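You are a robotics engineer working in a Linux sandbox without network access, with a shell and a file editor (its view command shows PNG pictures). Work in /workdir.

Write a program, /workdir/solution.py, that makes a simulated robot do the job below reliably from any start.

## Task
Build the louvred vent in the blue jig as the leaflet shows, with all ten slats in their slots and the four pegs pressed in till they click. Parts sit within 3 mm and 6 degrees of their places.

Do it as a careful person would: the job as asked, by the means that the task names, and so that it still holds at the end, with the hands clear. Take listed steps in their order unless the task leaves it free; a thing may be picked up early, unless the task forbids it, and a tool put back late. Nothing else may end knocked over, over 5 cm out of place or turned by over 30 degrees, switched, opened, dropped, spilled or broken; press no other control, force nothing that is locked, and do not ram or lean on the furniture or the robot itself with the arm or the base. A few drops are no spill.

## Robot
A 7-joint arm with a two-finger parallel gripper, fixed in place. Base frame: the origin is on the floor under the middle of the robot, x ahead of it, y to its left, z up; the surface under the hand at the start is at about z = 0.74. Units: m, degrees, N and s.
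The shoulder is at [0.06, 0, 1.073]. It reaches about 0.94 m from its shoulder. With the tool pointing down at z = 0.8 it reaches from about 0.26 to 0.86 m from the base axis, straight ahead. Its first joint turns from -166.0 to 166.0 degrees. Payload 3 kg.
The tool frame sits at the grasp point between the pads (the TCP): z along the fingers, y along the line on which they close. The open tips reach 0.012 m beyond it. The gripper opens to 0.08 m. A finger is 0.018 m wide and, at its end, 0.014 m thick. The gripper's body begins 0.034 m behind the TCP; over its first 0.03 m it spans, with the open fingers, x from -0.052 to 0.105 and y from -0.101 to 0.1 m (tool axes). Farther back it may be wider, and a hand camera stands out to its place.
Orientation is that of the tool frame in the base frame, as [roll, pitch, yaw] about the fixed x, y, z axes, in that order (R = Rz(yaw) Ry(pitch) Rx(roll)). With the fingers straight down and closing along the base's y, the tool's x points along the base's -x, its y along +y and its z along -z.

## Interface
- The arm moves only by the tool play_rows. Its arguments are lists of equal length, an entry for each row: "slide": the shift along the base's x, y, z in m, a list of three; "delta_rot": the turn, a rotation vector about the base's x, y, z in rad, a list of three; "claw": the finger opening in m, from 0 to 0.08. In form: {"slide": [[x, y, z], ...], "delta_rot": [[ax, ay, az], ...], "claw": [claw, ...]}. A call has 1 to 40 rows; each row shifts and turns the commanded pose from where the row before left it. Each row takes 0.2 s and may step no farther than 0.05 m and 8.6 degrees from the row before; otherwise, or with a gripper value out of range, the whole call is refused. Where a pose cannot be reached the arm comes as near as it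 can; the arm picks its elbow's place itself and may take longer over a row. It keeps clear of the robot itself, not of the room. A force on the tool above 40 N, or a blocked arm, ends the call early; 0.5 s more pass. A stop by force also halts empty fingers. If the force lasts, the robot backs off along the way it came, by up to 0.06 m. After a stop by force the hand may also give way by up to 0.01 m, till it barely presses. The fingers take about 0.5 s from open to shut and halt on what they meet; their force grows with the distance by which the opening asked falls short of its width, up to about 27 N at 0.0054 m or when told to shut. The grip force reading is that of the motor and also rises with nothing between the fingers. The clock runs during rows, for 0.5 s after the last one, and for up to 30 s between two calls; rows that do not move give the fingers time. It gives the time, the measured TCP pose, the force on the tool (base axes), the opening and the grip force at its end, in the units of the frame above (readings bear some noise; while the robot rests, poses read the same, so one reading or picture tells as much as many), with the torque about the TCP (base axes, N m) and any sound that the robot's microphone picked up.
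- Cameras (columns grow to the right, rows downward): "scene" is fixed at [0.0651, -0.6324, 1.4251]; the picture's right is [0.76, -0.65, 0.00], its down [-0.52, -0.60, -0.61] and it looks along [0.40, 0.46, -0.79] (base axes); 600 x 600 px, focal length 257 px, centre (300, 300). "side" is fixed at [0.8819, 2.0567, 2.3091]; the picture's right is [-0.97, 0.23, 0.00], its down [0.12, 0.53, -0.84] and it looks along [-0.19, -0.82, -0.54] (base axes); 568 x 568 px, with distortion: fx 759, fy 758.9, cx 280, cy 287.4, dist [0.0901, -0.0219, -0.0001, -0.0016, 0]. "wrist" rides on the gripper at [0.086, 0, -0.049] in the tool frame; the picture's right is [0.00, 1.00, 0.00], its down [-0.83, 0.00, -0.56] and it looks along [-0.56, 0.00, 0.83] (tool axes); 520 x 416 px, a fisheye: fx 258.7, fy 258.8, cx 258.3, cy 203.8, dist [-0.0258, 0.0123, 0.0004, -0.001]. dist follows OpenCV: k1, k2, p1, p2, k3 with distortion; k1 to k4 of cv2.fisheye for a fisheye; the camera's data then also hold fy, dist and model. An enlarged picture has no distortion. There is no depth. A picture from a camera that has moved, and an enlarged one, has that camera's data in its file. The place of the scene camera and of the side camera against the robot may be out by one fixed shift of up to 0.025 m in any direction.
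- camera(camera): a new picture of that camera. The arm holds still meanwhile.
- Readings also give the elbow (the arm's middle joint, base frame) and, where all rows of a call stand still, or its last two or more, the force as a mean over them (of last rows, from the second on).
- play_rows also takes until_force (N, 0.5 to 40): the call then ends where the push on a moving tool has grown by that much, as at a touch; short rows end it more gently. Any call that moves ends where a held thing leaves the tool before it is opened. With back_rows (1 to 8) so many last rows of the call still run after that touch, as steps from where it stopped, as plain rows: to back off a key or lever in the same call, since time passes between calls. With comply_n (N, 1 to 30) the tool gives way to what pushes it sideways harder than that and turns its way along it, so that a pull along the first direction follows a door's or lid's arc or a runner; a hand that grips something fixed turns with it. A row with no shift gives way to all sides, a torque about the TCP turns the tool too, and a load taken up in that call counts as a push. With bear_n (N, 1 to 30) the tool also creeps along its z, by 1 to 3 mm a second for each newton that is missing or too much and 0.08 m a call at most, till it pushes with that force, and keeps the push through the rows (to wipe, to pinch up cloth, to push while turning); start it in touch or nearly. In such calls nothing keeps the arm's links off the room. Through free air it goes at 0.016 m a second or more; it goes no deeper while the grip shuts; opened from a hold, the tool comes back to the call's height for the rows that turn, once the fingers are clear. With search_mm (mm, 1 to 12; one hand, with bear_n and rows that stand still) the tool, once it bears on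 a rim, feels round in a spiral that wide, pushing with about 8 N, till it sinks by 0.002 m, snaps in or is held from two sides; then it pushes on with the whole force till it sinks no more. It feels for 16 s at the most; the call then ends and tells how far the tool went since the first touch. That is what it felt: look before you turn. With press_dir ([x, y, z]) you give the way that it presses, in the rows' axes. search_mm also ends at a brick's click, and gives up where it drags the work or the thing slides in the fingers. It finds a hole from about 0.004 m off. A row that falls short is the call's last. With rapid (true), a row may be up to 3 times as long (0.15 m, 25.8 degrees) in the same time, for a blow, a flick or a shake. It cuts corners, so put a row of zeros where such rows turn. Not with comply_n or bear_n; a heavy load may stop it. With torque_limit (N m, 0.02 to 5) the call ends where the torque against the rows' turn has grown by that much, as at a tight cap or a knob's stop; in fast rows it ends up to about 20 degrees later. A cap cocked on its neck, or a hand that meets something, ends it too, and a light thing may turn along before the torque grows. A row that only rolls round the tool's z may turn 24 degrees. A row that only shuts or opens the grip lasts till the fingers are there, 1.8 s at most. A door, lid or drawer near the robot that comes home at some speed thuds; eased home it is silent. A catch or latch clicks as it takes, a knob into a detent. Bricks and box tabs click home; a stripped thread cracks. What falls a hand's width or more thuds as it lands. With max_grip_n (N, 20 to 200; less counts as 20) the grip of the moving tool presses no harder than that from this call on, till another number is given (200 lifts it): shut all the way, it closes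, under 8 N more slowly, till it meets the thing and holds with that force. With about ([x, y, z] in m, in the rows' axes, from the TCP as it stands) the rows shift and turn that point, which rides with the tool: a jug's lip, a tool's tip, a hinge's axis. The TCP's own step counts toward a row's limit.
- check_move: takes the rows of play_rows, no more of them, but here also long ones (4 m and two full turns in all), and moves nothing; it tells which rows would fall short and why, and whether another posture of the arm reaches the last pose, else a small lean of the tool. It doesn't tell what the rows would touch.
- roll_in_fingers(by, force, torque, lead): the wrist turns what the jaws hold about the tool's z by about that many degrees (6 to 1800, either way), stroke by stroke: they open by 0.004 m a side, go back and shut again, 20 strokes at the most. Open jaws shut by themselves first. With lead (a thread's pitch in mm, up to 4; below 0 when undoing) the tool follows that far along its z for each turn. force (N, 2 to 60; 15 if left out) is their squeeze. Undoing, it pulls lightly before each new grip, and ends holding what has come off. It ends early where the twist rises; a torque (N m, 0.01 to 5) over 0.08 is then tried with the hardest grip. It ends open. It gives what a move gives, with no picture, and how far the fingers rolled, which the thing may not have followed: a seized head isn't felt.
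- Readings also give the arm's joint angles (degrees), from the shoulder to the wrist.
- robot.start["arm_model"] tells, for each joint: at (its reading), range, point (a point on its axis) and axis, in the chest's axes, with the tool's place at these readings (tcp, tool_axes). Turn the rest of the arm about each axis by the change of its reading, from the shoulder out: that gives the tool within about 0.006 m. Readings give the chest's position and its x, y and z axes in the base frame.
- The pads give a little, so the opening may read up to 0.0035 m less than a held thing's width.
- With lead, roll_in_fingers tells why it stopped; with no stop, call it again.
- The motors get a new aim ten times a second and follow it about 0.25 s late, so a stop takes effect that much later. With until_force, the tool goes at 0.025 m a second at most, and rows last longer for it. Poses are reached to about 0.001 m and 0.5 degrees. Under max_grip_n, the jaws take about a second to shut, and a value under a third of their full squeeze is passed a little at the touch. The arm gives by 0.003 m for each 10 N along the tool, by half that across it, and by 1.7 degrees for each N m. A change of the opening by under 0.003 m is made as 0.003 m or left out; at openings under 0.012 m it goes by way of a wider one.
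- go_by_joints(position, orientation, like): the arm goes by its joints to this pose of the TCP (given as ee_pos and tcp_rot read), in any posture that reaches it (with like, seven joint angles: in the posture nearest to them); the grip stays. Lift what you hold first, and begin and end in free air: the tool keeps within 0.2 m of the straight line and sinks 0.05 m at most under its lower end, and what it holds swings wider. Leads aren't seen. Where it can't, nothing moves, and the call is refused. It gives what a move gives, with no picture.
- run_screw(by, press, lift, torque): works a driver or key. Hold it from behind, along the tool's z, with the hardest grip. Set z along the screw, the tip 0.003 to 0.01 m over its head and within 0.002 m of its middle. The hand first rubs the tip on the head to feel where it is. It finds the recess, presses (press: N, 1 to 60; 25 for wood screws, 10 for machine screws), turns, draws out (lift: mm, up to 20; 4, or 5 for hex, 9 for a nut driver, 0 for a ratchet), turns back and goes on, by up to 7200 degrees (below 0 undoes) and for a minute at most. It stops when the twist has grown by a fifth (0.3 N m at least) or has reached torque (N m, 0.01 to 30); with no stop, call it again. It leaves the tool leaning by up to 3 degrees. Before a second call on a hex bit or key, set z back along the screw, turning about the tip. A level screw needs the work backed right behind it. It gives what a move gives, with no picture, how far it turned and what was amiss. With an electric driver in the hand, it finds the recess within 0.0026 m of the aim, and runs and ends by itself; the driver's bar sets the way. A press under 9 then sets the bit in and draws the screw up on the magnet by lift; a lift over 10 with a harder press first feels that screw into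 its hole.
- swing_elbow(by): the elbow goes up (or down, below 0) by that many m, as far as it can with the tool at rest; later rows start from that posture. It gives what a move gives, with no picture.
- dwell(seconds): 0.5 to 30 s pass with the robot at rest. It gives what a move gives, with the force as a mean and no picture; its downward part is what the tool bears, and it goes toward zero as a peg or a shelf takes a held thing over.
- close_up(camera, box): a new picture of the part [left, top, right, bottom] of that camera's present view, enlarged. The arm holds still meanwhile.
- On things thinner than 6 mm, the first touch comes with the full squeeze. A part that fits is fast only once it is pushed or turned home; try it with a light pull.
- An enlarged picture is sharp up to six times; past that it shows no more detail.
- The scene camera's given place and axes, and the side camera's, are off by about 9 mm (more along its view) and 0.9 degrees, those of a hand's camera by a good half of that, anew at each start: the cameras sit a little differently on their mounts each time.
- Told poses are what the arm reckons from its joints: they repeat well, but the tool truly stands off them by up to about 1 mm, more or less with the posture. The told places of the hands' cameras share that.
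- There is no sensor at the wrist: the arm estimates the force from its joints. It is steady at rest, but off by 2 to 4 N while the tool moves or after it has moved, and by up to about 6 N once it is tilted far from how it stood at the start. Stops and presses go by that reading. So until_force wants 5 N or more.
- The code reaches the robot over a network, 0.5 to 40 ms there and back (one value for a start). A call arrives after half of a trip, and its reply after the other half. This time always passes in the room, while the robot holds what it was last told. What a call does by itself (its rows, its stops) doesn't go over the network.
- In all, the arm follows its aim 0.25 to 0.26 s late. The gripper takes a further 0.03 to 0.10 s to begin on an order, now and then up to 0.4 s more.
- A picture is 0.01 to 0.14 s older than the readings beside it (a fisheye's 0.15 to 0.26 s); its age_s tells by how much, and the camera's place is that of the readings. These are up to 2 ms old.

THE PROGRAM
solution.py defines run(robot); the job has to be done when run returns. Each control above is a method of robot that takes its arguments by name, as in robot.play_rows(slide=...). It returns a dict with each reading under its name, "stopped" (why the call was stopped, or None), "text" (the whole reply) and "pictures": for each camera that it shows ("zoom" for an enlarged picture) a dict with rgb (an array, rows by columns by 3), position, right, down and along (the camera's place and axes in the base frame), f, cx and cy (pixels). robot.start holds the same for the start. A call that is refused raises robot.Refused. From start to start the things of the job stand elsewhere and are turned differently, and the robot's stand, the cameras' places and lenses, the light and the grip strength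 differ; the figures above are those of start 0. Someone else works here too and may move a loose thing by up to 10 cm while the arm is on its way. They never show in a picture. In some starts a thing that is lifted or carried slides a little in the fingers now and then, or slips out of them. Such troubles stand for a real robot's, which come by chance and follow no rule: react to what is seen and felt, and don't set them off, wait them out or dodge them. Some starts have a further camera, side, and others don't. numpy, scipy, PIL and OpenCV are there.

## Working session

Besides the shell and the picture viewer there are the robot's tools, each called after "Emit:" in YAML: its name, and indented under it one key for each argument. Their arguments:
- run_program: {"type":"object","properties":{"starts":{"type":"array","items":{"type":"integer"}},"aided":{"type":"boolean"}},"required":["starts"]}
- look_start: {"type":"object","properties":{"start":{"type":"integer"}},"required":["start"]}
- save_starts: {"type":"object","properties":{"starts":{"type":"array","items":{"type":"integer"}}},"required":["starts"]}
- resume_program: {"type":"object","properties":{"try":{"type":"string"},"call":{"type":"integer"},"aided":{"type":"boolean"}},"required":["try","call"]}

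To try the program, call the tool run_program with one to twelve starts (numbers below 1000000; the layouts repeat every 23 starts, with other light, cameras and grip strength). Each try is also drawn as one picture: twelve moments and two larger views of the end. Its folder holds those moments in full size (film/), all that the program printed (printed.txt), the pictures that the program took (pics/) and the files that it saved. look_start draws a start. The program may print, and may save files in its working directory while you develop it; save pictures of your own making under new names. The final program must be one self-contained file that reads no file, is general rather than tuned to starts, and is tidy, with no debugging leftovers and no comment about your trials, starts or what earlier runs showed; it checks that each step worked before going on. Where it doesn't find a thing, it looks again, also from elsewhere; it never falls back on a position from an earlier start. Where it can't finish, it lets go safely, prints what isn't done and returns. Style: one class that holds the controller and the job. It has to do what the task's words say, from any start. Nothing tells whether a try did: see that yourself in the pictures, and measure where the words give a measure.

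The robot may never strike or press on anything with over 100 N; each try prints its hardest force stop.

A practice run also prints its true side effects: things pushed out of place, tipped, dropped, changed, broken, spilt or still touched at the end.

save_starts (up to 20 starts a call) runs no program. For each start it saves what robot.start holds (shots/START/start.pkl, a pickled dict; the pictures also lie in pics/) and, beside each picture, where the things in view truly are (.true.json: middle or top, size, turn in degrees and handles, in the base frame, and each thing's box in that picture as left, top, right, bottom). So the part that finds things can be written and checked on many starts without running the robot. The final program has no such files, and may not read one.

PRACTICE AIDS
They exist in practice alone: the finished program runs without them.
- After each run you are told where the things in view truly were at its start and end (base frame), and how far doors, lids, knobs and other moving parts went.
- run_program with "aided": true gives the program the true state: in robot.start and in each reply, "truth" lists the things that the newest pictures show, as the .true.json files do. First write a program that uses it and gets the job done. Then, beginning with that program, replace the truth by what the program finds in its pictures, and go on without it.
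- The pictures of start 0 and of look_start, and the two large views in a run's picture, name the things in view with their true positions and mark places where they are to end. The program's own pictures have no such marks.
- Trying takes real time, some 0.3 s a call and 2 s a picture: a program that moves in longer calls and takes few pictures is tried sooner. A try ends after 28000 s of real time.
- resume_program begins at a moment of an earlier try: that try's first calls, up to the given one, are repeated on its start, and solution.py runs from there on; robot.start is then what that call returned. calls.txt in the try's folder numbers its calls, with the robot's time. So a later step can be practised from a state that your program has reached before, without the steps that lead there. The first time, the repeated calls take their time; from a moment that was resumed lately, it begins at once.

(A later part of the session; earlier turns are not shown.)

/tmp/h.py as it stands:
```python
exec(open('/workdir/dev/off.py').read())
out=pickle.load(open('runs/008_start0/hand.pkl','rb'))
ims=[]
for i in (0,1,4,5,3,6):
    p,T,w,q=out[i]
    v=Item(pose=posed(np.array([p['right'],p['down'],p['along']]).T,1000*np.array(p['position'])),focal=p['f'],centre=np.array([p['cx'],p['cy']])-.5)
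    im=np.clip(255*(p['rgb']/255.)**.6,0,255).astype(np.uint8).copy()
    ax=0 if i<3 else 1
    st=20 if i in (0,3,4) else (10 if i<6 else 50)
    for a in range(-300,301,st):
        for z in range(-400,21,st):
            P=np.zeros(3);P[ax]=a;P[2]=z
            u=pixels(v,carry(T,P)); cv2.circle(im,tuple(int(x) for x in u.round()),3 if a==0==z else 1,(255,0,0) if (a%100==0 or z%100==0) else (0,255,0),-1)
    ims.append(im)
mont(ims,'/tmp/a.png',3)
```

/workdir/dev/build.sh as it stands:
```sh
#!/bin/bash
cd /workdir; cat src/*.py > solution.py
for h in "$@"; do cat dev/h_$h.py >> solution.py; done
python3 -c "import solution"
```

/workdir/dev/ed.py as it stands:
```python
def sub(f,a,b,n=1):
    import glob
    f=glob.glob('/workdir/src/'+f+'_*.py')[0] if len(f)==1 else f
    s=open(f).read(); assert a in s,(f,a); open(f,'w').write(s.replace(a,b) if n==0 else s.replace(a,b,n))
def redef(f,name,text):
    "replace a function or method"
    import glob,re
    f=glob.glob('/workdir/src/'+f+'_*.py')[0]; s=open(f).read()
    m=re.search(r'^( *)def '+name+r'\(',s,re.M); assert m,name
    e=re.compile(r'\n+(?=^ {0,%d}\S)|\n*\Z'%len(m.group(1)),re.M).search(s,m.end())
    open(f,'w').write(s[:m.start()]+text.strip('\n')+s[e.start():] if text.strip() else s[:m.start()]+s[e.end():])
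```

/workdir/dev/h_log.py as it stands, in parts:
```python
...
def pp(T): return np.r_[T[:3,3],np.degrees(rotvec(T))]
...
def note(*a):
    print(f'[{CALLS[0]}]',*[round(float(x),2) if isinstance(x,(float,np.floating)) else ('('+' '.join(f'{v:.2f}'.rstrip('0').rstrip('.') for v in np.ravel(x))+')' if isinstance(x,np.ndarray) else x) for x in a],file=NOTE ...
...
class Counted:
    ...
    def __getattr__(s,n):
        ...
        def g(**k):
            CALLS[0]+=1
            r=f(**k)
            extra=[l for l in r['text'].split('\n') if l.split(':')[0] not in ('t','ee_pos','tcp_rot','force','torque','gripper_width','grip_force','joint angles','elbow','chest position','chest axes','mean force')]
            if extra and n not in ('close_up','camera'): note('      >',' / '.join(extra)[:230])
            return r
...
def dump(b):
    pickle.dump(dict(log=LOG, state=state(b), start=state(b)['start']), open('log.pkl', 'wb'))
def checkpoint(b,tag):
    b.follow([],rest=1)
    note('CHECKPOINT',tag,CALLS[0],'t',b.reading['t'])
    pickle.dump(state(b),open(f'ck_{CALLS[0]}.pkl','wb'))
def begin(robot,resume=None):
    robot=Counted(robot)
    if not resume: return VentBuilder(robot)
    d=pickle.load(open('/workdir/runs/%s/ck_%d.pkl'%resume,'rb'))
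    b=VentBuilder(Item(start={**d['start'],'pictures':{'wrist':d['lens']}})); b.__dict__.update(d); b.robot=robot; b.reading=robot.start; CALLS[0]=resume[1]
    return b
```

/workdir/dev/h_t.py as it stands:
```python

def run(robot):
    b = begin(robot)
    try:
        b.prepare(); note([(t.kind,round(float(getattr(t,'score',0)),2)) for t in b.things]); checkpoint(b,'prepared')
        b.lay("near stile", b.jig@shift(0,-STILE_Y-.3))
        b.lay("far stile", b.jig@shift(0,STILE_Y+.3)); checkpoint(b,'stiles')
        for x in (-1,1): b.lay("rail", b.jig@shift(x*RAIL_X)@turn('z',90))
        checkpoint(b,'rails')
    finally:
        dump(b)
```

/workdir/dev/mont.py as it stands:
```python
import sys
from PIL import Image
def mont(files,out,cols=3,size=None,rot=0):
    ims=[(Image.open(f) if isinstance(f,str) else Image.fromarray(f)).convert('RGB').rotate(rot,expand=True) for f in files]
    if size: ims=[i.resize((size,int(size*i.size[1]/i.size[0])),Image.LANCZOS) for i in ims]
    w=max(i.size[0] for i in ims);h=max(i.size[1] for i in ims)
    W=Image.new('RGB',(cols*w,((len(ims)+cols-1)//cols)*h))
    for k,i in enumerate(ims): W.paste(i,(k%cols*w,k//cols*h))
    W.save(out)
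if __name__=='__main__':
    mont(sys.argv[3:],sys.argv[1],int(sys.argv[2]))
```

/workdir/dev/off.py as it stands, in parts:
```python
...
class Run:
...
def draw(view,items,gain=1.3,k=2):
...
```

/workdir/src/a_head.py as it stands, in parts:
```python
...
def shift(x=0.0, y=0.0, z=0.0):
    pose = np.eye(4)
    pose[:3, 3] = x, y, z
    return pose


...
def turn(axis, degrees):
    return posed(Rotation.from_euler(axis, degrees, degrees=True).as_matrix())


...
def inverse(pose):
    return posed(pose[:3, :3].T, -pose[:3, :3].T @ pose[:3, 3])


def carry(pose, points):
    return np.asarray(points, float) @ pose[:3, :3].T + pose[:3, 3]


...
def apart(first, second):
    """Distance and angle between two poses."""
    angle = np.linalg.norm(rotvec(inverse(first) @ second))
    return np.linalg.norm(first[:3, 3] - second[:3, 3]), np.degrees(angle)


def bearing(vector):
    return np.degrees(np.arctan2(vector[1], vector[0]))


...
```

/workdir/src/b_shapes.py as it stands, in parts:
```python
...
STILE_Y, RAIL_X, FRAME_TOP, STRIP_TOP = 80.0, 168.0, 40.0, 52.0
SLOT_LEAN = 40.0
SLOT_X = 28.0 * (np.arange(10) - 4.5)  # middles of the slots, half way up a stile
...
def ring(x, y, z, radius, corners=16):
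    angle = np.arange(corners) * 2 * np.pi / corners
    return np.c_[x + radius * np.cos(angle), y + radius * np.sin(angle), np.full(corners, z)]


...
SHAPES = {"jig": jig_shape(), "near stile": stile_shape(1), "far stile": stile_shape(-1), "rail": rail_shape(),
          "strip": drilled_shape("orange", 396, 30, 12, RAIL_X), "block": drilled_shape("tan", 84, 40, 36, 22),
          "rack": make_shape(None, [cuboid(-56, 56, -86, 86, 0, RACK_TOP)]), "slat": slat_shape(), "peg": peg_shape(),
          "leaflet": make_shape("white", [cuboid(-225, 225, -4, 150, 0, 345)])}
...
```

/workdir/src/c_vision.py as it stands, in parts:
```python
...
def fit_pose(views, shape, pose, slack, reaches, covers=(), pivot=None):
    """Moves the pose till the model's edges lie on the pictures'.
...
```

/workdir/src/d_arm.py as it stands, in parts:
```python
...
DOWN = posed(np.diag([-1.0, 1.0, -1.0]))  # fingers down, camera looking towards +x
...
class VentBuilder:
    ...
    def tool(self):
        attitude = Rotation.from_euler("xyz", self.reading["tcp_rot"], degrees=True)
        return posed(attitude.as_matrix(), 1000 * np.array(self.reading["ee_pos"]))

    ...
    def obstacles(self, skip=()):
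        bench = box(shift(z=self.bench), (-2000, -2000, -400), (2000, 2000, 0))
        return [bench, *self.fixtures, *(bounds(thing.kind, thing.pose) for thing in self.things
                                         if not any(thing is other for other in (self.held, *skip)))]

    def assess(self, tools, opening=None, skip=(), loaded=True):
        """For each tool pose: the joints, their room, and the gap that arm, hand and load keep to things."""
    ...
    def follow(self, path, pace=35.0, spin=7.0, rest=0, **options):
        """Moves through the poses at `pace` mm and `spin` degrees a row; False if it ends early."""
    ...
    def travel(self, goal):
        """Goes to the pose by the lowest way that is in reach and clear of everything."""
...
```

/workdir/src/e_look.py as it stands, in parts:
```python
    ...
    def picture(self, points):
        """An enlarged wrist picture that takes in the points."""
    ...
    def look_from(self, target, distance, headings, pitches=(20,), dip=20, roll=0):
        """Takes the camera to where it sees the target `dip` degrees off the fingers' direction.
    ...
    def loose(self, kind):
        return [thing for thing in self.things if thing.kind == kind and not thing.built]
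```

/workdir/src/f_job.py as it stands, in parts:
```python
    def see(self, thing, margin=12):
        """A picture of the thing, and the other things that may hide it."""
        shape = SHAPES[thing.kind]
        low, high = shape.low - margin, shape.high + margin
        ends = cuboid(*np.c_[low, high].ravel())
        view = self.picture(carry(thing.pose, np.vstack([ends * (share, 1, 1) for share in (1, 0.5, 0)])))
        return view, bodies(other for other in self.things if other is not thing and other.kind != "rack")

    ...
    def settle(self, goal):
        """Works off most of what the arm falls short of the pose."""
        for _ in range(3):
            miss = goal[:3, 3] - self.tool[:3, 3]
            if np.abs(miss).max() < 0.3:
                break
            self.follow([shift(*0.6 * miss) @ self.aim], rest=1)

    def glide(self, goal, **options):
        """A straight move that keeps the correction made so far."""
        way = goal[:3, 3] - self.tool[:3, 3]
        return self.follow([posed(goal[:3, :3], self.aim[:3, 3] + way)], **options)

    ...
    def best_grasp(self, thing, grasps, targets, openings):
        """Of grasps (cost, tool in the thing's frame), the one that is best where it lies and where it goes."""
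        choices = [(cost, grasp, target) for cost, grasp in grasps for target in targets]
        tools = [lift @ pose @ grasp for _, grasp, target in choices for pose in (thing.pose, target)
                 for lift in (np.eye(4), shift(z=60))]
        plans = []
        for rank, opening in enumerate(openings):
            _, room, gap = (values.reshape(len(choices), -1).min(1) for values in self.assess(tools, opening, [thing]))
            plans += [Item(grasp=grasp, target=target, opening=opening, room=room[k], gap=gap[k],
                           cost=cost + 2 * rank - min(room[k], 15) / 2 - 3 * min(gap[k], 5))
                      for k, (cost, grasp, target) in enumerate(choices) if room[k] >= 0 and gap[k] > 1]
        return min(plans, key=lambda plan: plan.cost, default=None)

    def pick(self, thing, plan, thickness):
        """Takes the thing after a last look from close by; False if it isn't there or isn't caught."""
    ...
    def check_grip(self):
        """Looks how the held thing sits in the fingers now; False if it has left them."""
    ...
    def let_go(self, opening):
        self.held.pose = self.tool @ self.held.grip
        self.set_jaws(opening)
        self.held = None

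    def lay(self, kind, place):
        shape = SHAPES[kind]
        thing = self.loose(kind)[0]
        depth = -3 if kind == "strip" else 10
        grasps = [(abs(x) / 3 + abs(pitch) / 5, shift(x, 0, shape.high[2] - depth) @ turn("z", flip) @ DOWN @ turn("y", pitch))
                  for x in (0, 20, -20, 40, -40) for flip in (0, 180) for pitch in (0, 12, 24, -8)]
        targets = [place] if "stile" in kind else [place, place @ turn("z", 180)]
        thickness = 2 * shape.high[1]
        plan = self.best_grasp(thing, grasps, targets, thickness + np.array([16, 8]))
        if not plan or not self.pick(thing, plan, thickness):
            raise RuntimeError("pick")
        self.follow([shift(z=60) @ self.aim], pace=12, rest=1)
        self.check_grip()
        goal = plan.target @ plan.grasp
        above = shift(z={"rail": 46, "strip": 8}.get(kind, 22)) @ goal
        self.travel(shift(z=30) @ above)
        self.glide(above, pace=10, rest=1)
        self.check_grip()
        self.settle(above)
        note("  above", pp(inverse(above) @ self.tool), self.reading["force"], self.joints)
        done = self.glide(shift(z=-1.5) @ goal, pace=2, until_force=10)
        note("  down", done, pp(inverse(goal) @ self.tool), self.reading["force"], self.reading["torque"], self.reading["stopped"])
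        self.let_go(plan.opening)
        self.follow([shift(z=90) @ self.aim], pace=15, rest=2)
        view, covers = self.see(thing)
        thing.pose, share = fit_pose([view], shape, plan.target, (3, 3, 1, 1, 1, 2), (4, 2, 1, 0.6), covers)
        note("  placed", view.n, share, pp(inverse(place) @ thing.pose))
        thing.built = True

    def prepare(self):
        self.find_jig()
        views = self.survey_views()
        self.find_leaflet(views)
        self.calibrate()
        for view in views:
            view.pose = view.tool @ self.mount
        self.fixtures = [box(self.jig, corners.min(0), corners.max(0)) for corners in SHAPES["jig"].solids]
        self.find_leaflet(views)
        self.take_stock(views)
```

```bash
cd /workdir; cat runs/010_start0/notes.txt; tail -3 runs/010_start0/calls.txt | cut -c1-200
```

```text
[2]       > joints allow a turn about the tool's z of: [120.0, -200.0]
[4]       > joints allow a turn about the tool's z of: [130.0, -210.0]
[6]       > joints allow a turn about the tool's z of: [130.0, -210.0]
[8]       > joints allow a turn about the tool's z of: [120.0, -270.0]
[10]       > joints allow a turn about the tool's z of: [180.0, -270.0]
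[12]       > joints allow a turn about the tool's z of: [120.0, -210.0]
[14]       > joints allow a turn about the tool's z of: [120.0, -220.0]
[16]       > joints allow a turn about the tool's z of: [120.0, -210.0]
[18]       > joints allow a turn about the tool's z of: [130.0, -210.0]
[20]       > joints allow a turn about the tool's z of: [130.0, -210.0]
[22]       > joints allow a turn about the tool's z of: [140.0, -220.0]
[24]       > joints allow a turn about the tool's z of: [140.0, -190.0]
[26]       > joints allow a turn about the tool's z of: [80.0, -300.0]
[28]       > joints allow a turn about the tool's z of: [220.0, -150.0]
[30]       > joints allow a turn about the tool's z of: [300.0, -60.0]
[32]       > joints allow a turn about the tool's z of: [350.0, -10.0]
[34]       > joints allow a turn about the tool's z of: [250.0, -110.0]
[36]       > joints allow a turn about the tool's z of: [130.0, -190.0]
[38]       > joints allow a turn about the tool's z of: [80.0, -240.0]
[40]       > joints allow a turn about the tool's z of: [70.0, -300.0]
[42]       > joints allow a turn about the tool's z of: [100.0, -240.0]
[44]       > joints allow a turn about the tool's z of: [200.0, -150.0]
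[46]       > joints allow a turn about the tool's z of: [200.0, -160.0]
[47] [('leaflet', 0.0), ('near stile', 0.47), ('far stile', 0.41), ('strip', 0.9), ('strip', 0.65), ('rail', 0.73), ('rail', 0.71), ('slat', 0.57), ('slat', 0.55), ('slat', 0.54), ('slat', 0.54), ('slat', 0.51), ('slat', 0.45), ('slat', 0.42), ('slat', 0.41), ('slat', 0.37), ('slat', 0.31), ('rack', 0.0), ('rack', 0.0), ('block', 0.77), ('block', 0.62), ('peg', 0.7), ('peg', 0.51), ('peg', 0.5), ('peg', 0.47)]
[48]       > joints allow a turn about the tool's z of: [200.0, -160.0]
[48] CHECKPOINT prepared 48 t 84.2
[49]       > joints allow a turn about the tool's z of: [150.0, -220.0]
[50] pick near stile share 0.88 (-1.05 -0.64 0 0 0 0.01) 46.0 12.41 9.2 (0 0 30 0 0 180)
[51]       > joints allow a turn about the tool's z of: [160.0, -270.0]
[52]       > joints allow a turn about the tool's z of: [160.0, -270.0]
[53]       > joints allow a turn about the tool's z of: [160.0, -270.0]
[54]       > joints allow a turn about the tool's z of: [160.0, -270.0]
[55]       > joints allow a turn about the tool's z of: [160.0, -270.0]
[56]       > joints allow a turn about the tool's z of: [160.0, -270.0]
[57]       > joints allow a turn about the tool's z of: [160.0, -270.0]
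[58]       > joints allow a turn about the tool's z of: [160.0, -270.0]
[59]       > joints allow a turn about the tool's z of: [160.0, -270.0]
[59]   grip 30.0 (-0.26 0.21 0.41 -0.05 -0.02 0.34) [-2.2, -0.9, 0.2]
[60]       > joints allow a turn about the tool's z of: [150.0, -220.0]
[61]   in hand 25 0.9 (0 0.1 -0.88 0.03 0.08 0.02) 30.0
[62]       > joints allow a turn about the tool's z of: [290.0, -80.0]
[63]       > joints allow a turn about the tool's z of: [290.0, -130.0]
[64]   in hand 26 0.76 (0.16 0.21 -1 0.05 -0.02 -0.04) 30.0
[65]       > joints allow a turn about the tool's z of: [290.0, -130.0]
[66]       > joints allow a turn about the tool's z of: [290.0, -130.0]
[67]       > joints allow a turn about the tool's z of: [290.0, -130.0]
[67]   above (-0.23 -0.27 0.27 -0.18 -0.05 0.22) [-1.1, 0.1, -1.9] (4.2 11.8 -31.7 159 29 12.6 -145.1)
[68]       > joints allow a turn about the tool's z of: [290.0, -130.0]
[68]   down True (-0.33 -0.27 -0.03 0.02 -0.45 -0.08) [0.2, 2.7, -3.0] [0.04, -0.28, 0.19] None
[69]       > joints allow a turn about the tool's z of: [290.0, -130.0]
[70]       > joints allow a turn about the tool's z of: [240.0, -130.0]
[71]   placed 27 0.9 (0.2 0.21 0.22 0.56 0.11 0.03)
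[72]       > joints allow a turn about the tool's z of: [190.0, -190.0]
[73] pick far stile share 0.89 (0.6 -0.19 0 -0 -0 0.04) 46.0 40.3 9.2 (20 0 30 0 0 0)
[74]       > joints allow a turn about the tool's z of: [190.0, -190.0]
[75]       > joints allow a turn about the tool's z of: [190.0, -190.0]
[76]       > joints allow a turn about the tool's z of: [190.0, -190.0]
[77]       > joints allow a turn about the tool's z of: [190.0, -190.0]
[78]       > joints allow a turn about the tool's z of: [190.0, -190.0]
[79]       > joints allow a turn about the tool's z of: [190.0, -190.0]
[80]       > joints allow a turn about the tool's z of: [190.0, -190.0]
[81]       > joints allow a turn about the tool's z of: [190.0, -190.0]
[81]   grip 30.0 (-0.5 -0.12 -0.28 -0.05 -0.02 0.29) [-0.1, 0.5, 0.2]
[82]       > joints allow a turn about the tool's z of: [190.0, -190.0]
[83]   in hand 29 0.92 (0.15 0.12 -0.59 0.03 -0.06 0.02) 30.0
[84]       > joints allow a turn about the tool's z of: [100.0, -310.0]
[85]       > joints allow a turn about the tool's z of: [100.0, -310.0]
[86]   in hand 30 0.7 (0.06 0.12 -0.53 0.02 -0.04 -0) 30.0
[87]       > joints allow a turn about the tool's z of: [100.0, -310.0]
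[88]       > joints allow a turn about the tool's z of: [100.0, -310.0]
[89]       > joints allow a turn about the tool's z of: [100.0, -310.0]
[89]   above (0.36 0.1 0.03 -0.02 0.05 0.42) [-1.7, -0.5, -1.1] (33.7 44.1 -56.3 128 60.6 41.7 24.2)
[90]       > joints allow a turn about the tool's z of: [100.0, -310.0]
[90]   down True (-0.04 0 -0.27 -0.02 0.05 0.12) [-1.5, -0.3, 6.5] [0.06, 0.23, 0.21] None
[91]       > joints allow a turn about the tool's z of: [100.0, -310.0]
[92]       > joints allow a turn about the tool's z of: [100.0, -270.0]
[93]   placed 31 0.99 (0.13 -0.37 0.26 -0.54 -0.1 -0.19)
[94]       > joints allow a turn about the tool's z of: [100.0, -270.0]
[94] CHECKPOINT stiles 94 t 148.6
[95]       > joints allow a turn about the tool's z of: [220.0, -190.0]
[96] pick rail share 0.75 (-0.17 -0.06 0 0 -0 0.04) 52.0 15.52 8.03 (0 0 29.7 0 0 180)
[97]       > joints allow a turn about the tool's z of: [220.0, -190.0]
[98]       > joints allow a turn about the tool's z of: [220.0, -190.0]
[99]       > joints allow a turn about the tool's z of: [220.0, -190.0]
[100]       > joints allow a turn about the tool's z of: [220.0, -190.0]
[101]       > joints allow a turn about the tool's z of: [230.0, -190.0]
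[102]       > joints allow a turn about the tool's z of: [230.0, -190.0]
[103]       > joints allow a turn about the tool's z of: [230.0, -190.0]
[104]       > joints allow a turn about the tool's z of: [230.0, -190.0]
[105]       > joints allow a turn about the tool's z of: [230.0, -190.0]
[105]   grip 36.0 (-0.26 0.32 0.33 0.02 -0.05 0.25) [0.0, -1.6, 0.4]
[106]       > joints allow a turn about the tool's z of: [220.0, -190.0]
[107]   in hand 33 0.88 (0.22 0.11 -1.52 0.09 -0.08 -0.12) 36.0
[108]       > joints allow a turn about the tool's z of: [300.0, -20.0]
[109]       > joints allow a turn about the tool's z of: [350.0, -10.0]
[110]   in hand 34 0.87 (0.13 0.2 -1.51 0.06 -0.07 -0.07) 36.0
[110]   above (-0.16 -0.14 -0.1 -0.05 0.02 0.22) [-0.2, -0.1, -1.1] (36.1 7.9 -38.4 157.8 17 16.7 -198)
[111]       > joints allow a turn about the tool's z of: [360.0, -70.0] / stopped in row 24: the force on the tool changed by as much as was asked; the commanded pose now lies on the row's line, as far along as the tool got
[111]   down False (-0.06 0.26 0.4 -0.05 -0.08 0.22) [-0.5, -1.6, -1.2] [0.16, 0.1, 0.0] stopped in row 24: the force on the tool changed by as much as was asked; the commanded pose now lies on the row's line, as far along as the tool got
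[112]       > joints allow a turn about the tool's z of: [360.0, -70.0]
[113]       > joints allow a turn about the tool's z of: [300.0, -20.0]
[114]   placed 35 0.69 (-0.36 -0.27 1.25 0.37 1 -0.27)
[115]       > joints allow a turn about the tool's z of: [280.0, -80.0]
[116] pick rail share 0.83 (0.06 -0.46 0 -0 0 0.08) 52.0 42.52 8.56 (0 0 29.7 0 0 0)
[117]       > joints allow a turn about the tool's z of: [280.0, -80.0]
[118]       > joints allow a turn about the tool's z of: [280.0, -80.0]
[119]       > joints allow a turn about the tool's z of: [280.0, -80.0]
[120]       > joints allow a turn about the tool's z of: [280.0, -80.0]
[121]       > joints allow a turn about the tool's z of: [280.0, -80.0]
[122]       > joints allow a turn about the tool's z of: [280.0, -80.0]
[123]       > joints allow a turn about the tool's z of: [280.0, -80.0]
[124]       > joints allow a turn about the tool's z of: [280.0, -80.0]
[125]       > joints allow a turn about the tool's z of: [280.0, -80.0]
[125]   grip 36.0 (0.26 0.51 -0.14 0.22 0.15 -0.08) [-0.6, -0.4, -0.2]
[126]       > joints allow a turn about the tool's z of: [280.0, -80.0]
[127]   in hand 37 0.88 (-0.54 0.28 -0.24 0.04 -0.05 -0.06) 36.0
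[128]       > joints allow a turn about the tool's z of: [200.0, -160.0]
[129]       > joints allow a turn about the tool's z of: [200.0, -200.0]
[130]   in hand 38 0.86 (-0.51 0.15 -0.36 0.01 -0.16 0.01) 36.0
[131]       > joints allow a turn about the tool's z of: [200.0, -200.0]
[132]       > joints allow a turn about the tool's z of: [200.0, -200.0]
[133]       > joints allow a turn about the tool's z of: [200.0, -200.0]
[133]   above (-0.41 -0.06 -0.01 0.15 0.18 0.02) [0.3, 0.7, 0.0] (0.8 31.9 -43 126.9 38.5 34.9 -70.6)
[134]       > joints allow a turn about the tool's z of: [210.0, -200.0]
[134]   down True (-0.51 -0.16 -0.31 0.15 0.18 0.02) [-3.0, 1.8, 4.6] [-0.02, 0.09, 0.09] None
[135]       > joints allow a turn about the tool's z of: [210.0, -200.0]
[136]       > joints allow a turn about the tool's z of: [200.0, -160.0]
[137]   placed 39 0.74 (0.87 -0.05 0.26 0.14 -0.05 -0.12)
[138]       > joints allow a turn about the tool's z of: [200.0, -160.0]
[138] CHECKPOINT rails 138 t 220.7
136 219.9 s play_rows
137 219.9 s close_up
138 220.7 s play_rows
```

```bash
cd /workdir; python3 - <<'E'
exec(open('dev/ed.py').read())
sub('dev/h_log.py',"'mean force')]","'mean force') and not l.startswith('joints allow')]")
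sub('dev/h_log.py',"' / '.join(extra)[:230]","' / '.join(extra).replace('the force on the tool changed by as much as was asked; the commanded pose now lies on the row\\'s line, as far along as the tool got','force')[:200]")
sub('f',', self.reading["stopped"])',')')
sub('f','''    def prepare(self):''','''    def fit_slat(self, k, lean=30, along=12.5, opening=14):
        shape = SHAPES["slat"]
        thing = min(self.loose("slat"), key=lambda slat: (inverse(self.jig) @ slat.pose)[0, 3])
        slot = self.jig @ shift(SLOT_X[k], 0, 20) @ turn("y", SLOT_LEAN)
        mouth = slot @ shift(0.5, 0, along) @ turn("y", lean - SLOT_LEAN) @ shift(z=18)
        grasps = [(abs(pitch) / 5, shift(z=22) @ turn("z", flip) @ DOWN @ turn("y", pitch))
                  for flip in (0, 180) for pitch in (0,)]
        plan = self.best_grasp(thing, grasps, [mouth @ turn("z", side) for side in (90, -90)], [18])
        if not plan or not self.pick(thing, plan, 6):
            raise RuntimeError("pick")
        self.follow([shift(z=15) @ self.aim], pace=4)
        self.follow([shift(z=45) @ self.aim], pace=12, rest=1)
        self.check_grip()
        goal = plan.target @ plan.grasp
        above = goal @ shift(z=-17)
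        self.travel(shift(z=30) @ above)
        self.glide(above, pace=10, rest=1)
        self.settle(above)
        self.check_grip()
        note("  above", pp(inverse(above) @ self.tool), self.reading["force"], self.joints)
        done = self.glide(goal, pace=1.5, until_force=7)
        note("  down", done, pp(inverse(goal) @ self.tool), self.reading["force"], self.reading["torque"])
        self.let_go(opening)
        self.follow([self.aim @ shift(z=-60)], pace=15, rest=2)
        home = slot @ turn("z", 90) @ shift(z=0.7)
        thing.pose = home
        view, covers = self.see(thing)
        thing.pose, share = fit_pose([view], shape, home, (1, 1, 10, 1, 2, 1), (4, 2, 1, 0.6), covers)
        note("  placed", view.n, share, pp(inverse(home) @ thing.pose))
        thing.built = True

    def prepare(self):''')
open('dev/h_t.py','w').write('''
def run(robot):
    b = begin(robot,('010_start0',138))
    try:
        for k in range(10): b.fit_slat(k)
        checkpoint(b,'slats')
    finally:
        dump(b)
''')
E
dev/build.sh log t; rm -f notes.txt
```

```text
(no output)
```

Emit:
resume_program:
  try: "010_start0"
  call: 138
  aided: true

```text
start 0: the program ran to its end; ended at 527 s after 214 calls; force stops 0; side effects: none; picture: runs/011_start0/film.png
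truly, at the start (base frame, m): near louvre stile middle [0.467, 0.048, 0.76], turned 177.0 degrees; dovetailed rail middle [0.508, 0.239, 0.76], turned 1.0 degrees; cover strip middle [0.297, -0.226, 0.746], turned -92.0 degrees; louvre slat middle [0.293, 0.237, 0.77], turned 148.0 degrees; louvre slat middle [0.323, 0.223, 0.77], turned 148.0 degrees; louvre slat middle [0.353, 0.209, 0.77], turned 148.0 degrees; louvre slat middle [0.383, 0.195, 0.77], turned 148.0 degrees; louvre slat middle [0.413, 0.181, 0.77], turned 148.0 degrees; far louvre stile middle [0.55, -0.461, 0.76], turned -2.0 degrees; dovetailed rail middle [0.486, -0.599, 0.76], turned -5.0 degrees; cover strip middle [0.614, -0.212, 0.746], turned 87.0 degrees; louvre slat middle [0.287, -0.632, 0.77], turned 0.0 degrees; louvre slat middle [0.32, -0.631, 0.77], turned 0.0 degrees; louvre slat middle [0.352, -0.629, 0.77], turned 0.0 degrees; louvre slat middle [0.385, -0.628, 0.77], turned 0.0 degrees; louvre slat middle [0.418, -0.626, 0.77], turned 0.0 degrees
truly, at the end (base frame, m): near louvre stile middle [0.365, -0.209, 0.769], turned -90.0 degrees; dovetailed rail middle [0.445, -0.042, 0.769], turned 90.0 degrees; cover strip middle [0.297, -0.226, 0.746], turned -92.0 degrees; louvre slat middle [0.444, -0.083, 0.769], turned 90.0 degrees; louvre slat middle [0.445, -0.111, 0.769], turned 90.0 degrees; louvre slat middle [0.445, -0.139, 0.769], turned 90.0 degrees; louvre slat middle [0.445, -0.167, 0.769], turned 90.0 degrees; louvre slat middle [0.444, -0.195, 0.769], turned 90.0 degrees; far louvre stile middle [0.525, -0.209, 0.769], turned -90.0 degrees; dovetailed rail middle [0.446, -0.378, 0.769], turned -90.0 degrees; cover strip middle [0.614, -0.212, 0.746], turned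 87.0 degrees; louvre slat middle [0.444, -0.335, 0.769], turned 90.0 degrees; louvre slat middle [0.445, -0.279, 0.769], turned 90.0 degrees; louvre slat middle [0.446, -0.307, 0.769], turned 90.0 degrees; louvre slat middle [0.445, -0.251, 0.769], turned 90.0 degrees; louvre slat middle [0.444, -0.223, 0.769], turned 90.0 degrees
```

```bash
cd /workdir; cat runs/011_start0/notes.txt | head -50
```

```text
[141] pick slat share 0.75 (-0.48 -0.34 -0 -0 -0 0.11) 18 5.67 7.16 (0 0 22 0 0 180)
[148]   grip 5.0 (-0.16 0.22 0.21 0.1 0.25 -0.18) [-0.9, 1.3, 0.6]
[151]   in hand 1 0.78 (0.58 -0.07 -0.84 0.06 0.46 -0) 5.0
[158]   in hand 2 0.92 (0.53 -0 -0.66 0.07 0.17 -0.01) 5.0
[158]   above (0.37 -0.14 -0.33 0.35 0.01 0.14) [0.5, 0.7, -2.6] (-8.4 12.6 -16.3 144.2 43.8 46.5 -61.5)
[159]       > stopped in row 12: force
[159]   down False (-0.43 -0.11 -2.54 0.35 0.01 0.14) [1.0, -1.0, 0.8] [0.16, -0.07, 0.15]
[162]   placed 3 0.63 (1.43 0.88 1.27 0.45 -1.9 0.01)
[164] pick slat share 0.77 (0.99 0.22 0 -0 -0 0.02) 18 7.72 7.0 (0 0 22 0 0 0)
[169]   grip 5.0 (0.1 -0.03 -0.19 -0.2 0.05 -0.05) [-0.5, 0.0, 1.4]
[172]   in hand 5 0.85 (-0.12 -0.13 0.14 0.14 -0.27 -0.12) 5.0
[178]   in hand 6 0.76 (-0.27 -0.06 -0.06 0.12 0.03 -0.07) 5.0
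[178]   above (0.13 -0.41 -0.46 -0.35 0.16 -0.12) [-2.4, 0.1, -2.4] (-11.6 14.5 -17 141.2 41.8 49.4 -63.2)
[179]       > stopped in row 12: force
[179]   down False (0.04 0.41 -2.45 -0.35 0.11 -0.03) [-2.3, -1.9, -0.3] [0.25, -0.31, -0.13]
[182]   placed 7 0.68 (1.45 1.17 0.62 0.54 -0.37 0.02)
[184] pick slat share 0.71 (1.25 0.22 0 0 0 -0.09) 18 10.37 6.75 (0 0 22 0 0 0)
[193]   grip 5.0 (0.4 -0.07 -0.09 0.1 0.05 -0.08) [0.0, 0.0, -0.3]
[196]   in hand 9 0.88 (-0.74 0.6 2.15 -0.3 -0.11 0.05) 5.0
[200]   in hand 10 0.81 (-0.64 0.32 0.91 -0.2 -0.1 0.11) 5.0
[200]   above (-0.01 0.27 -0.04 0.15 0.02 -0.08) [-1.2, 0.6, -1.6] (-14.1 16 -17.5 138.7 39.9 50.6 -64.2)
[201]       > stopped in row 12: force
[201]   down False (-0.2 -0.13 -1.92 0.15 0.02 -0.08) [-1.3, 0.0, -0.8] [0.21, -0.2, 0.0]
[204]   placed 11 0.52 (1.55 0.99 0.67 0.39 -1.16 0.22)
[206] pick slat share 0.7 (1.64 0.03 0 0 0 -0.14) 18 13.36 6.74 (0 0 22 0 0 0)
[215]   grip 5.0 (0.35 0.31 0.41 0.2 0.15 -0.06) [-0.5, 0.9, 1.6]
[218]   in hand 13 0.85 (-0.08 -0.62 -3.81 0.3 -0.35 0.03) 5.3
[221]   in hand 14 0.82 (-0.3 -0.48 -3.07 0.23 0.21 -0.03) 5.3
[221]   above (-0.25 0.11 0.24 0.05 -0.03 0.01) [-0.9, 0.8, -0.8] (-16.9 18.1 -18.1 135.4 38.3 52.9 -65.3)
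[222]   down True (-0.34 0.22 -1.92 0.05 0.11 -0.03) [1.5, -3.3, 1.3] [0.39, -0.05, 0.06]
[225]   placed 15 0.59 (0.72 0.97 -1.69 0.88 0.28 0.01)
[227] pick slat share 0.77 (0.64 -0.22 0 -0 -0 0) 18 16.98 18.0 (0 0 22 0 0 0)
[230]   grip 5.0 (-0.39 -0.12 -0.39 -0.1 0.25 0.12) [-1.5, -0.9, -0.1]
[233]   in hand 17 0.93 (0.31 -0.01 -0.46 0.12 0.14 -0.14) 5.0
[239]   in hand 18 0.95 (0.28 0.05 -0.41 0.07 0.09 -0.03) 5.0
[239]   above (0.11 -0.42 -0.04 0.05 0.21 -0.2) [-0.8, 0.2, -1.0] (-17.1 20.6 -21 131.8 37.5 55.6 -67.2)
[240]       > stopped in row 12: force
[240]   down False (-0.28 0.26 -2.79 0.05 0.21 -0.2) [-0.6, -1.6, 0.5] [0.26, 0.03, -0.05]
[243]   placed 19 0.67 (1.35 1.21 -0 0.59 -0.17 -0.01)
[245] pick slat share 0.67 (-0.13 1.15 0 0 -0 0.2) 18 43.46 7.03 (0 0 22 0 0 0)
[254]   grip 4.8 (-0.21 -0.65 -0.59 0.08 -0.25 -0.06) [0.1, -0.5, -1.2]
[257]   in hand 21 0.79 (0.2 0.29 1.08 -0.12 -0.13 0.01) 4.8
[260]   in hand 22 0.91 (0.14 0.22 0.8 -0.14 0.26 0.06) 4.8
[260]   above (-0.13 0.24 0.03 0.05 -0.15 -0.18) [-0.6, 1.1, -1.4] (-20.7 22.6 -20.2 128.3 36.2 57.5 -68)
[261]       > stopped in row 12: force
[261]   down False (-0.12 0.3 -2.86 0.05 -0.15 -0.18) [-0.6, -0.1, 0.2] [0.04, -0.23, 0.03]
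[264]   placed 23 0.52 (0.07 0.68 -3.15 0.36 -0.15 0.18)
[266] pick slat share 0.64 (0.74 1.54 -0 0 -0 0.11) 18 47.43 6.86 (0 0 22 0 0 0)
[273]   grip 5.0 (0.36 -0.56 -0.18 -0.02 0.05 -0.02) [-1.8, -1.0, 0.0]
[276]   in hand 25 0.73 (-0.52 0.59 2.12 -0.28 -0.1 0.03) 5.0
```

```bash
cd /workdir; cat >> dev/off.py <<'E'
def show(run,idx,cols=4,size=420,out='/tmp/a.png',over=True):
    r=run if isinstance(run,Run) else Run(run); ims=[]
    for i in idx:
        v=r.view(i); L=r.log[i]
        items=[(t.kind,t.pose) for t in L['things'] if t.kind not in('rack','leaflet')] if over else []
        im=draw(v,items,k=1); cv2.putText(im,str(i),(5,25),0,.8,(255,255,255),2); ims.append(im)
    if out: mont(ims,out,cols,size)
    return ims
E
python3 - <<'E'
exec(open('/workdir/dev/off.py').read())
r=Run('011_start0'); print(len(r.files),len(r.log))
mont(show('010_start0',[24,26,34,35],out=None,over=False)+show(r,[0,2,3,39],out=None,over=False),'/tmp/a.png',4,450)
E
```

```text
40 40
```

View /tmp/a.png

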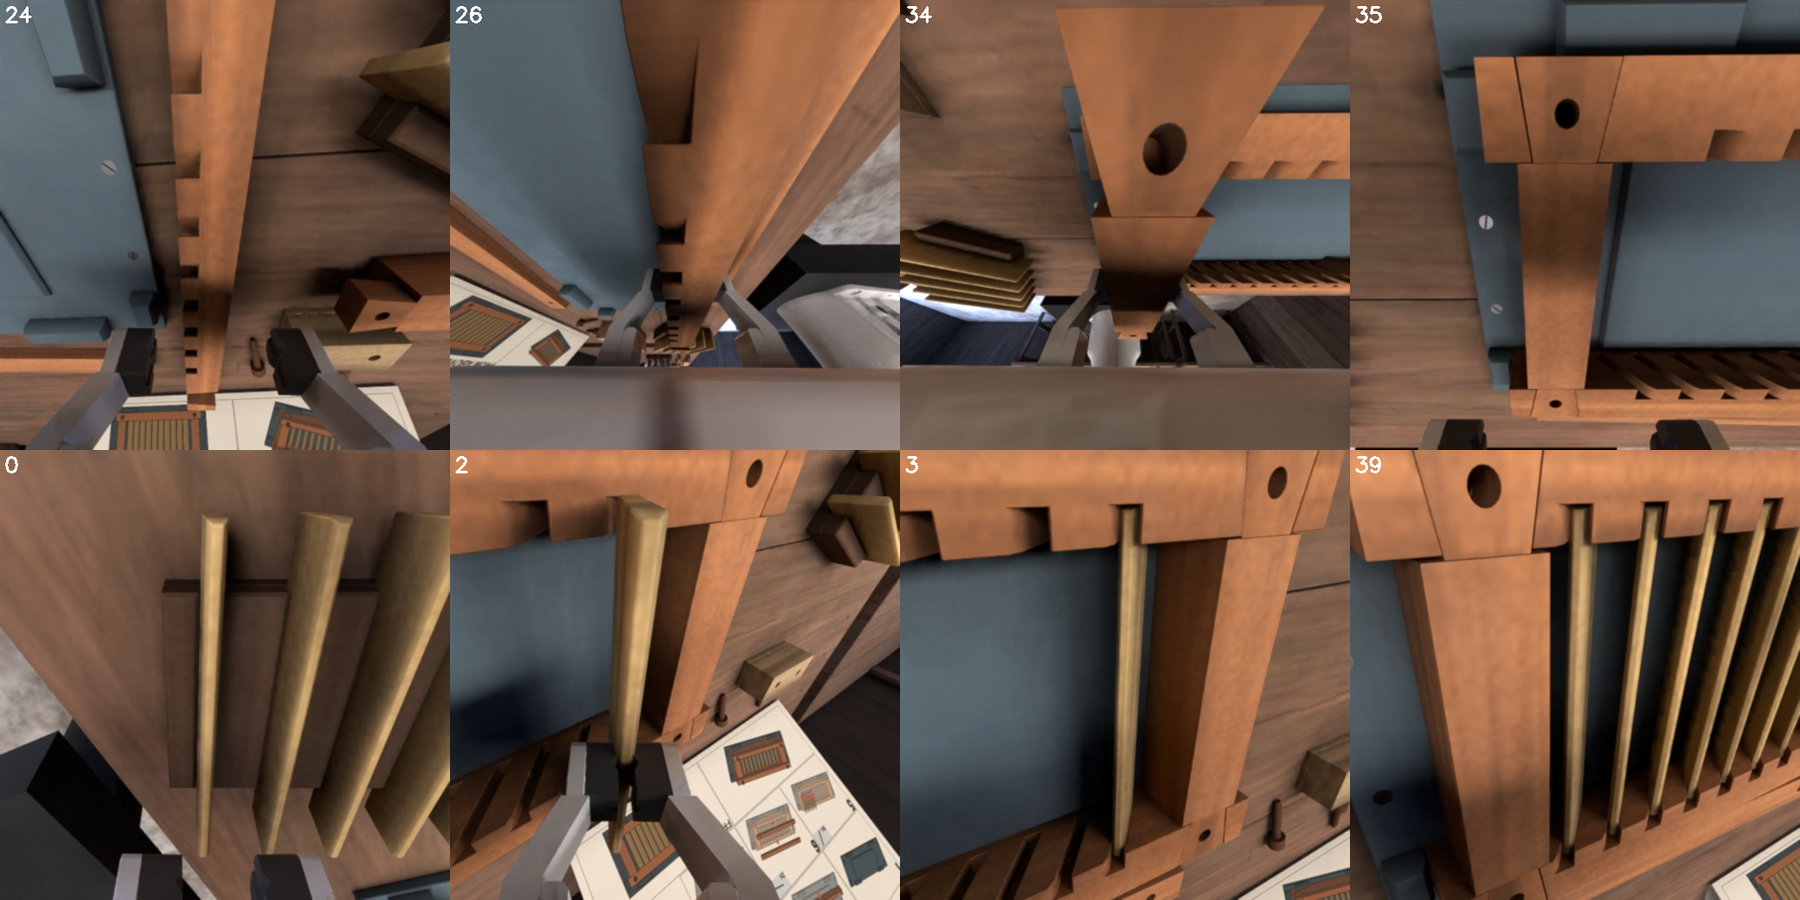

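```bash
cd /workdir; tail -1 runs/011_start0/notes.txt; tail -1 runs/011_start0/calls.txt; python3 - <<'E'
exec(open('dev/ed.py').read())
sub('f','''    def prepare(self):''','''    def fit_peg(self, x, y):
        shape = SHAPES["peg"]
        hole = self.jig @ shift(x * RAIL_X, y * STILE_Y, STRIP_TOP)
        strip = min((t for t in self.things if t.kind == "strip"), key=lambda t: apart(t.pose, hole)[0])
        self.look_from(hole[:3, 3], 150, bearing(self.jig[:3, 1]) + np.array([0, 30, -30, 60, -60]), (10, 0, 20), 10)
        view = self.picture(carry(hole, ring(0, 0, 0, 36)))
        strip.pose, share = fit_pose([view], SHAPES["strip"], strip.pose, (2, 2, 0, 0, 0, 0.3), (2, 1, 0.6), pivot=hole)
        ends = carry(strip.pose, [(RAIL_X, 0, 0), (-RAIL_X, 0, 0)])
        note("hole", view.n, share, carry(inverse(hole), ends))
        hole[:2, 3] = min(ends, key=lambda end: np.linalg.norm(end - hole[:3, 3]))[:2]
        grasps = [(abs(lean - 48) / 3, shift(-3, 0, 7) @ DOWN @ turn("y", -lean) @ shift(z=-3.4)) for lean in (48, 42, 54, 60)]
        targets = [hole @ shift(z=20) @ turn("z", angle) for angle in range(0, 360, 15)]
        plans = [(self.best_grasp(peg, grasps, targets, [30, 22]), peg) for peg in self.loose("peg")]
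        note([p and round(p.cost) for p, _ in plans])
        plan, thing = min((p for p in plans if p[0]), key=lambda p: p[0].cost)
        if not self.pick(thing, plan, 16):
            raise RuntimeError("pick")
        self.follow([shift(z=60) @ self.aim], pace=12, rest=1)
        self.check_grip()
        goal = plan.target @ plan.grasp
        above = shift(z=28) @ goal
        self.travel(shift(z=20) @ above)
        self.glide(above, pace=10, rest=1)
        self.settle(above)
        self.check_grip()
        note("  above", pp(inverse(above) @ self.tool), self.reading["force"], self.joints)
        done = self.glide(goal, pace=1.5, until_force=7)
        note("  down", done, self.tool[:3, 3] - goal[:3, 3], self.reading["force"], self.reading["torque"])
        self.check_grip()
        self.let_go(30)
        self.follow([shift(z=50) @ self.aim], pace=15, rest=2)
        self.see(thing)
        self.opening = 0
        presses = [hole @ shift(z=28) @ turn("z", angle) @ DOWN for angle in range(0, 360, 30)]
        _, room, gap = self.assess(presses, 0, [thing])
        press = presses[np.minimum(room, gap).argmax()]
        self.travel(shift(z=40) @ press)
        self.settle(shift(z=40) @ press)
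        view, covers = self.see(thing)
        for k in range(6):
            done = self.glide(shift(z=-8) @ press, pace=1.5, until_force=7)
            note("  press", done, self.tool[:3, 3] - press[:3, 3], self.reading["force"])
            if self.reading["force"][2] > 25:
                break
        self.follow([], rest=15, bear_n=28)
        note("  bear", self.tool[:3, 3] - press[:3, 3], self.reading["force"])
        self.aim = self.tool
        self.follow([shift(z=50) @ self.aim], pace=15, rest=2)
        note("  up", self.tool[:3, 3] - self.aim[:3, 3])
        self.aim = self.tool
        thing.pose, thing.built = hole, True
        self.see(thing)

    def prepare(self):''')
open('dev/h_t.py','w').write('''
def run(robot):
    b = begin(robot,('011_start0',352))
    try:
        for y in (-1,1): b.lay("strip", b.jig@shift(-.5,y*STILE_Y,40))
        checkpoint(b,'strips')
        for x,y in ((-1,-1),(1,1),(1,-1),(-1,1)): b.fit_peg(x,y)
    finally:
        dump(b)
''')
E
dev/build.sh log t; rm -f notes.txt
```

```text
[352] CHECKPOINT slats 352 t 526.5
352 526.5 s play_rows
```

Emit:
resume_program:
  try: "011_start0"
  call: 352
  aided: true

```text
start 0: the program crashed; ended at 527 s after 0 calls; force stops 0; side effects: none; picture: runs/012_start0/film.png
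truly, at the start (base frame, m): near louvre stile middle [0.467, 0.048, 0.76], turned 177.0 degrees; dovetailed rail middle [0.508, 0.239, 0.76], turned 1.0 degrees; cover strip middle [0.297, -0.226, 0.746], turned -92.0 degrees; louvre slat middle [0.293, 0.237, 0.77], turned 148.0 degrees; louvre slat middle [0.323, 0.223, 0.77], turned 148.0 degrees; louvre slat middle [0.353, 0.209, 0.77], turned 148.0 degrees; louvre slat middle [0.383, 0.195, 0.77], turned 148.0 degrees; louvre slat middle [0.413, 0.181, 0.77], turned 148.0 degrees; far louvre stile middle [0.55, -0.461, 0.76], turned -2.0 degrees; dovetailed rail middle [0.486, -0.599, 0.76], turned -5.0 degrees; cover strip middle [0.614, -0.212, 0.746], turned 87.0 degrees; louvre slat middle [0.287, -0.632, 0.77], turned 0.0 degrees; louvre slat middle [0.32, -0.631, 0.77], turned 0.0 degrees; louvre slat middle [0.352, -0.629, 0.77], turned 0.0 degrees; louvre slat middle [0.385, -0.628, 0.77], turned 0.0 degrees; louvre slat middle [0.418, -0.626, 0.77], turned 0.0 degrees
truly, at the end (base frame, m): near louvre stile middle [0.365, -0.209, 0.769], turned -90.0 degrees; dovetailed rail middle [0.445, -0.042, 0.769], turned 90.0 degrees; cover strip middle [0.297, -0.226, 0.746], turned -92.0 degrees; louvre slat middle [0.444, -0.083, 0.769], turned 90.0 degrees; louvre slat middle [0.445, -0.111, 0.769], turned 90.0 degrees; louvre slat middle [0.445, -0.139, 0.769], turned 90.0 degrees; louvre slat middle [0.445, -0.167, 0.769], turned 90.0 degrees; louvre slat middle [0.444, -0.195, 0.769], turned 90.0 degrees; far louvre stile middle [0.525, -0.209, 0.769], turned -90.0 degrees; dovetailed rail middle [0.446, -0.378, 0.769], turned -90.0 degrees; cover strip middle [0.614, -0.212, 0.746], turned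 87.0 degrees; louvre slat middle [0.444, -0.335, 0.769], turned 90.0 degrees; louvre slat middle [0.445, -0.279, 0.769], turned 90.0 degrees; louvre slat middle [0.446, -0.307, 0.769], turned 90.0 degrees; louvre slat middle [0.445, -0.251, 0.769], turned 90.0 degrees; louvre slat middle [0.444, -0.223, 0.769], turned 90.0 degrees
Traceback (most recent call last):
  File "solution.py", line 1126, in run
    for y in (-1,1): b.lay("strip", b.jig@shift(-.5,y*STILE_Y,40))
                     ~~~~~^^^^^^^^^^^^^^^^^^^^^^^^^^^^^^^^^^^^^^^^
  File "solution.py", line 963, in lay
    raise RuntimeError("pick")
RuntimeError: pick
```

```bash
cd /workdir; cat runs/012_start0/notes.txt | head -70
```

```text
(no output)
```

```bash
cd /workdir; wc -l src/*; python3 - <<'E'
exec(open('dev/ed.py').read())
sub('f','''        depth = -3 if kind == "strip" else 10
''','')
sub('f','abs(x) / 3 + abs(pitch) / 5,','abs(x) / 3 + abs(pitch) / 5 - 3 * depth,')
sub('f','for pitch in (0, 12, 24, -8)]','for pitch in (0, 12, 24, -8) for depth in ((-3, -5.5, -9.3) if kind == "strip" else (10,))]')
sub('f','gap[k] > 1]','gap[k] > 0.3]')
sub('d','(2000, 2000, 0))','(2000, 2000, -2))')
E
dev/build.sh log t; rm -f notes.txt
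```

```text
   98 src/a_head.py
  164 src/b_shapes.py
  244 src/c_vision.py
  177 src/d_arm.py
  185 src/e_look.py
  207 src/f_job.py
 1075 total
```

Emit:
resume_program:
  try: "011_start0"
  call: 352
  aided: true

```text
start 0: the program crashed; ended at 557 s after 23 calls; force stops 0; side effects: none; picture: runs/013_start0/film.png
truly, at the start (base frame, m): near louvre stile middle [0.467, 0.048, 0.76], turned 177.0 degrees; dovetailed rail middle [0.508, 0.239, 0.76], turned 1.0 degrees; cover strip middle [0.297, -0.226, 0.746], turned -92.0 degrees; louvre slat middle [0.293, 0.237, 0.77], turned 148.0 degrees; louvre slat middle [0.323, 0.223, 0.77], turned 148.0 degrees; louvre slat middle [0.353, 0.209, 0.77], turned 148.0 degrees; louvre slat middle [0.383, 0.195, 0.77], turned 148.0 degrees; louvre slat middle [0.413, 0.181, 0.77], turned 148.0 degrees; far louvre stile middle [0.55, -0.461, 0.76], turned -2.0 degrees; dovetailed rail middle [0.486, -0.599, 0.76], turned -5.0 degrees; cover strip middle [0.614, -0.212, 0.746], turned 87.0 degrees; louvre slat middle [0.287, -0.632, 0.77], turned 0.0 degrees; louvre slat middle [0.32, -0.631, 0.77], turned 0.0 degrees; louvre slat middle [0.352, -0.629, 0.77], turned 0.0 degrees; louvre slat middle [0.385, -0.628, 0.77], turned 0.0 degrees; louvre slat middle [0.418, -0.626, 0.77], turned 0.0 degrees
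truly, at the end (base frame, m): near louvre stile middle [0.365, -0.209, 0.769], turned -90.0 degrees; dovetailed rail middle [0.445, -0.042, 0.769], turned 90.0 degrees; cover strip middle [0.297, -0.226, 0.746], turned -92.0 degrees; louvre slat middle [0.444, -0.083, 0.769], turned 90.0 degrees; louvre slat middle [0.445, -0.111, 0.769], turned 90.0 degrees; louvre slat middle [0.445, -0.139, 0.769], turned 90.0 degrees; louvre slat middle [0.445, -0.167, 0.769], turned 90.0 degrees; louvre slat middle [0.444, -0.195, 0.769], turned 90.0 degrees; far louvre stile middle [0.525, -0.209, 0.769], turned -90.0 degrees; dovetailed rail middle [0.446, -0.378, 0.769], turned -90.0 degrees; cover strip middle [0.364, -0.21, 0.795], turned 90.0 degrees; louvre slat middle [0.444, -0.335, 0.769], turned 90.0 degrees; louvre slat middle [0.445, -0.279, 0.769], turned 90.0 degrees; louvre slat middle [0.446, -0.307, 0.769], turned 90.0 degrees; louvre slat middle [0.445, -0.251, 0.769], turned 90.0 degrees; louvre slat middle [0.444, -0.223, 0.769], turned 90.0 degrees
Traceback (most recent call last):
  File "solution.py", line 1125, in run
    for y in (-1,1): b.lay("strip", b.jig@shift(-.5,y*STILE_Y,40))
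                     ~~~~~^^^^^^^^^^^^^^^^^^^^^^^^^^^^^^^^^^^^^^^^
  File "solution.py", line 962, in lay
    raise RuntimeError("pick")
RuntimeError: pick
```

```bash
cd /workdir; cat runs/013_start0/notes.txt | head -70
```

```text
[354] pick strip share 0.85 (1.41 0.26 0 -0 0 0.05) 46.0 12.18 2.36 (0 0 17.5 0 0 0)
[363]   grip 29.3 (0.35 0.63 0.58 -0.08 0.25 -0.07) [-0.6, 0.4, 0.6]
[365]   in hand 1 0.87 (-0.07 0.15 -0.97 -0.01 -0.22 0.03) 29.3
[368]   in hand 2 0.8 (-0.89 0.13 -1.06 -0.01 -0.29 0.07) 29.3
[371]   above (-0.61 0.04 0.17 0.02 0.15 -0.38) [-1.0, 0.1, 0.0] (-22.3 6.4 -10.9 161.1 5 12.5 -128.2)
[372]       > stopped in row 5: force
[372]   down False (-0.21 0.44 0.67 0.02 0.15 -0.38) [-2.3, -0.9, 0.8] [0.36, -0.19, 0.01]
[375]   placed 3 0.92 (-0.19 -0.45 0.02 0.06 0.15 -179.69)
```

```bash
cd /workdir; python3 - <<'E'
exec(open('dev/ed.py').read())
sub('f','thing = self.loose(kind)[0]','thing = min(self.loose(kind), key=lambda t: apart(t.pose, place)[0])')
E
dev/build.sh log t; rm -f notes.txt
```

```text
(no output)
```

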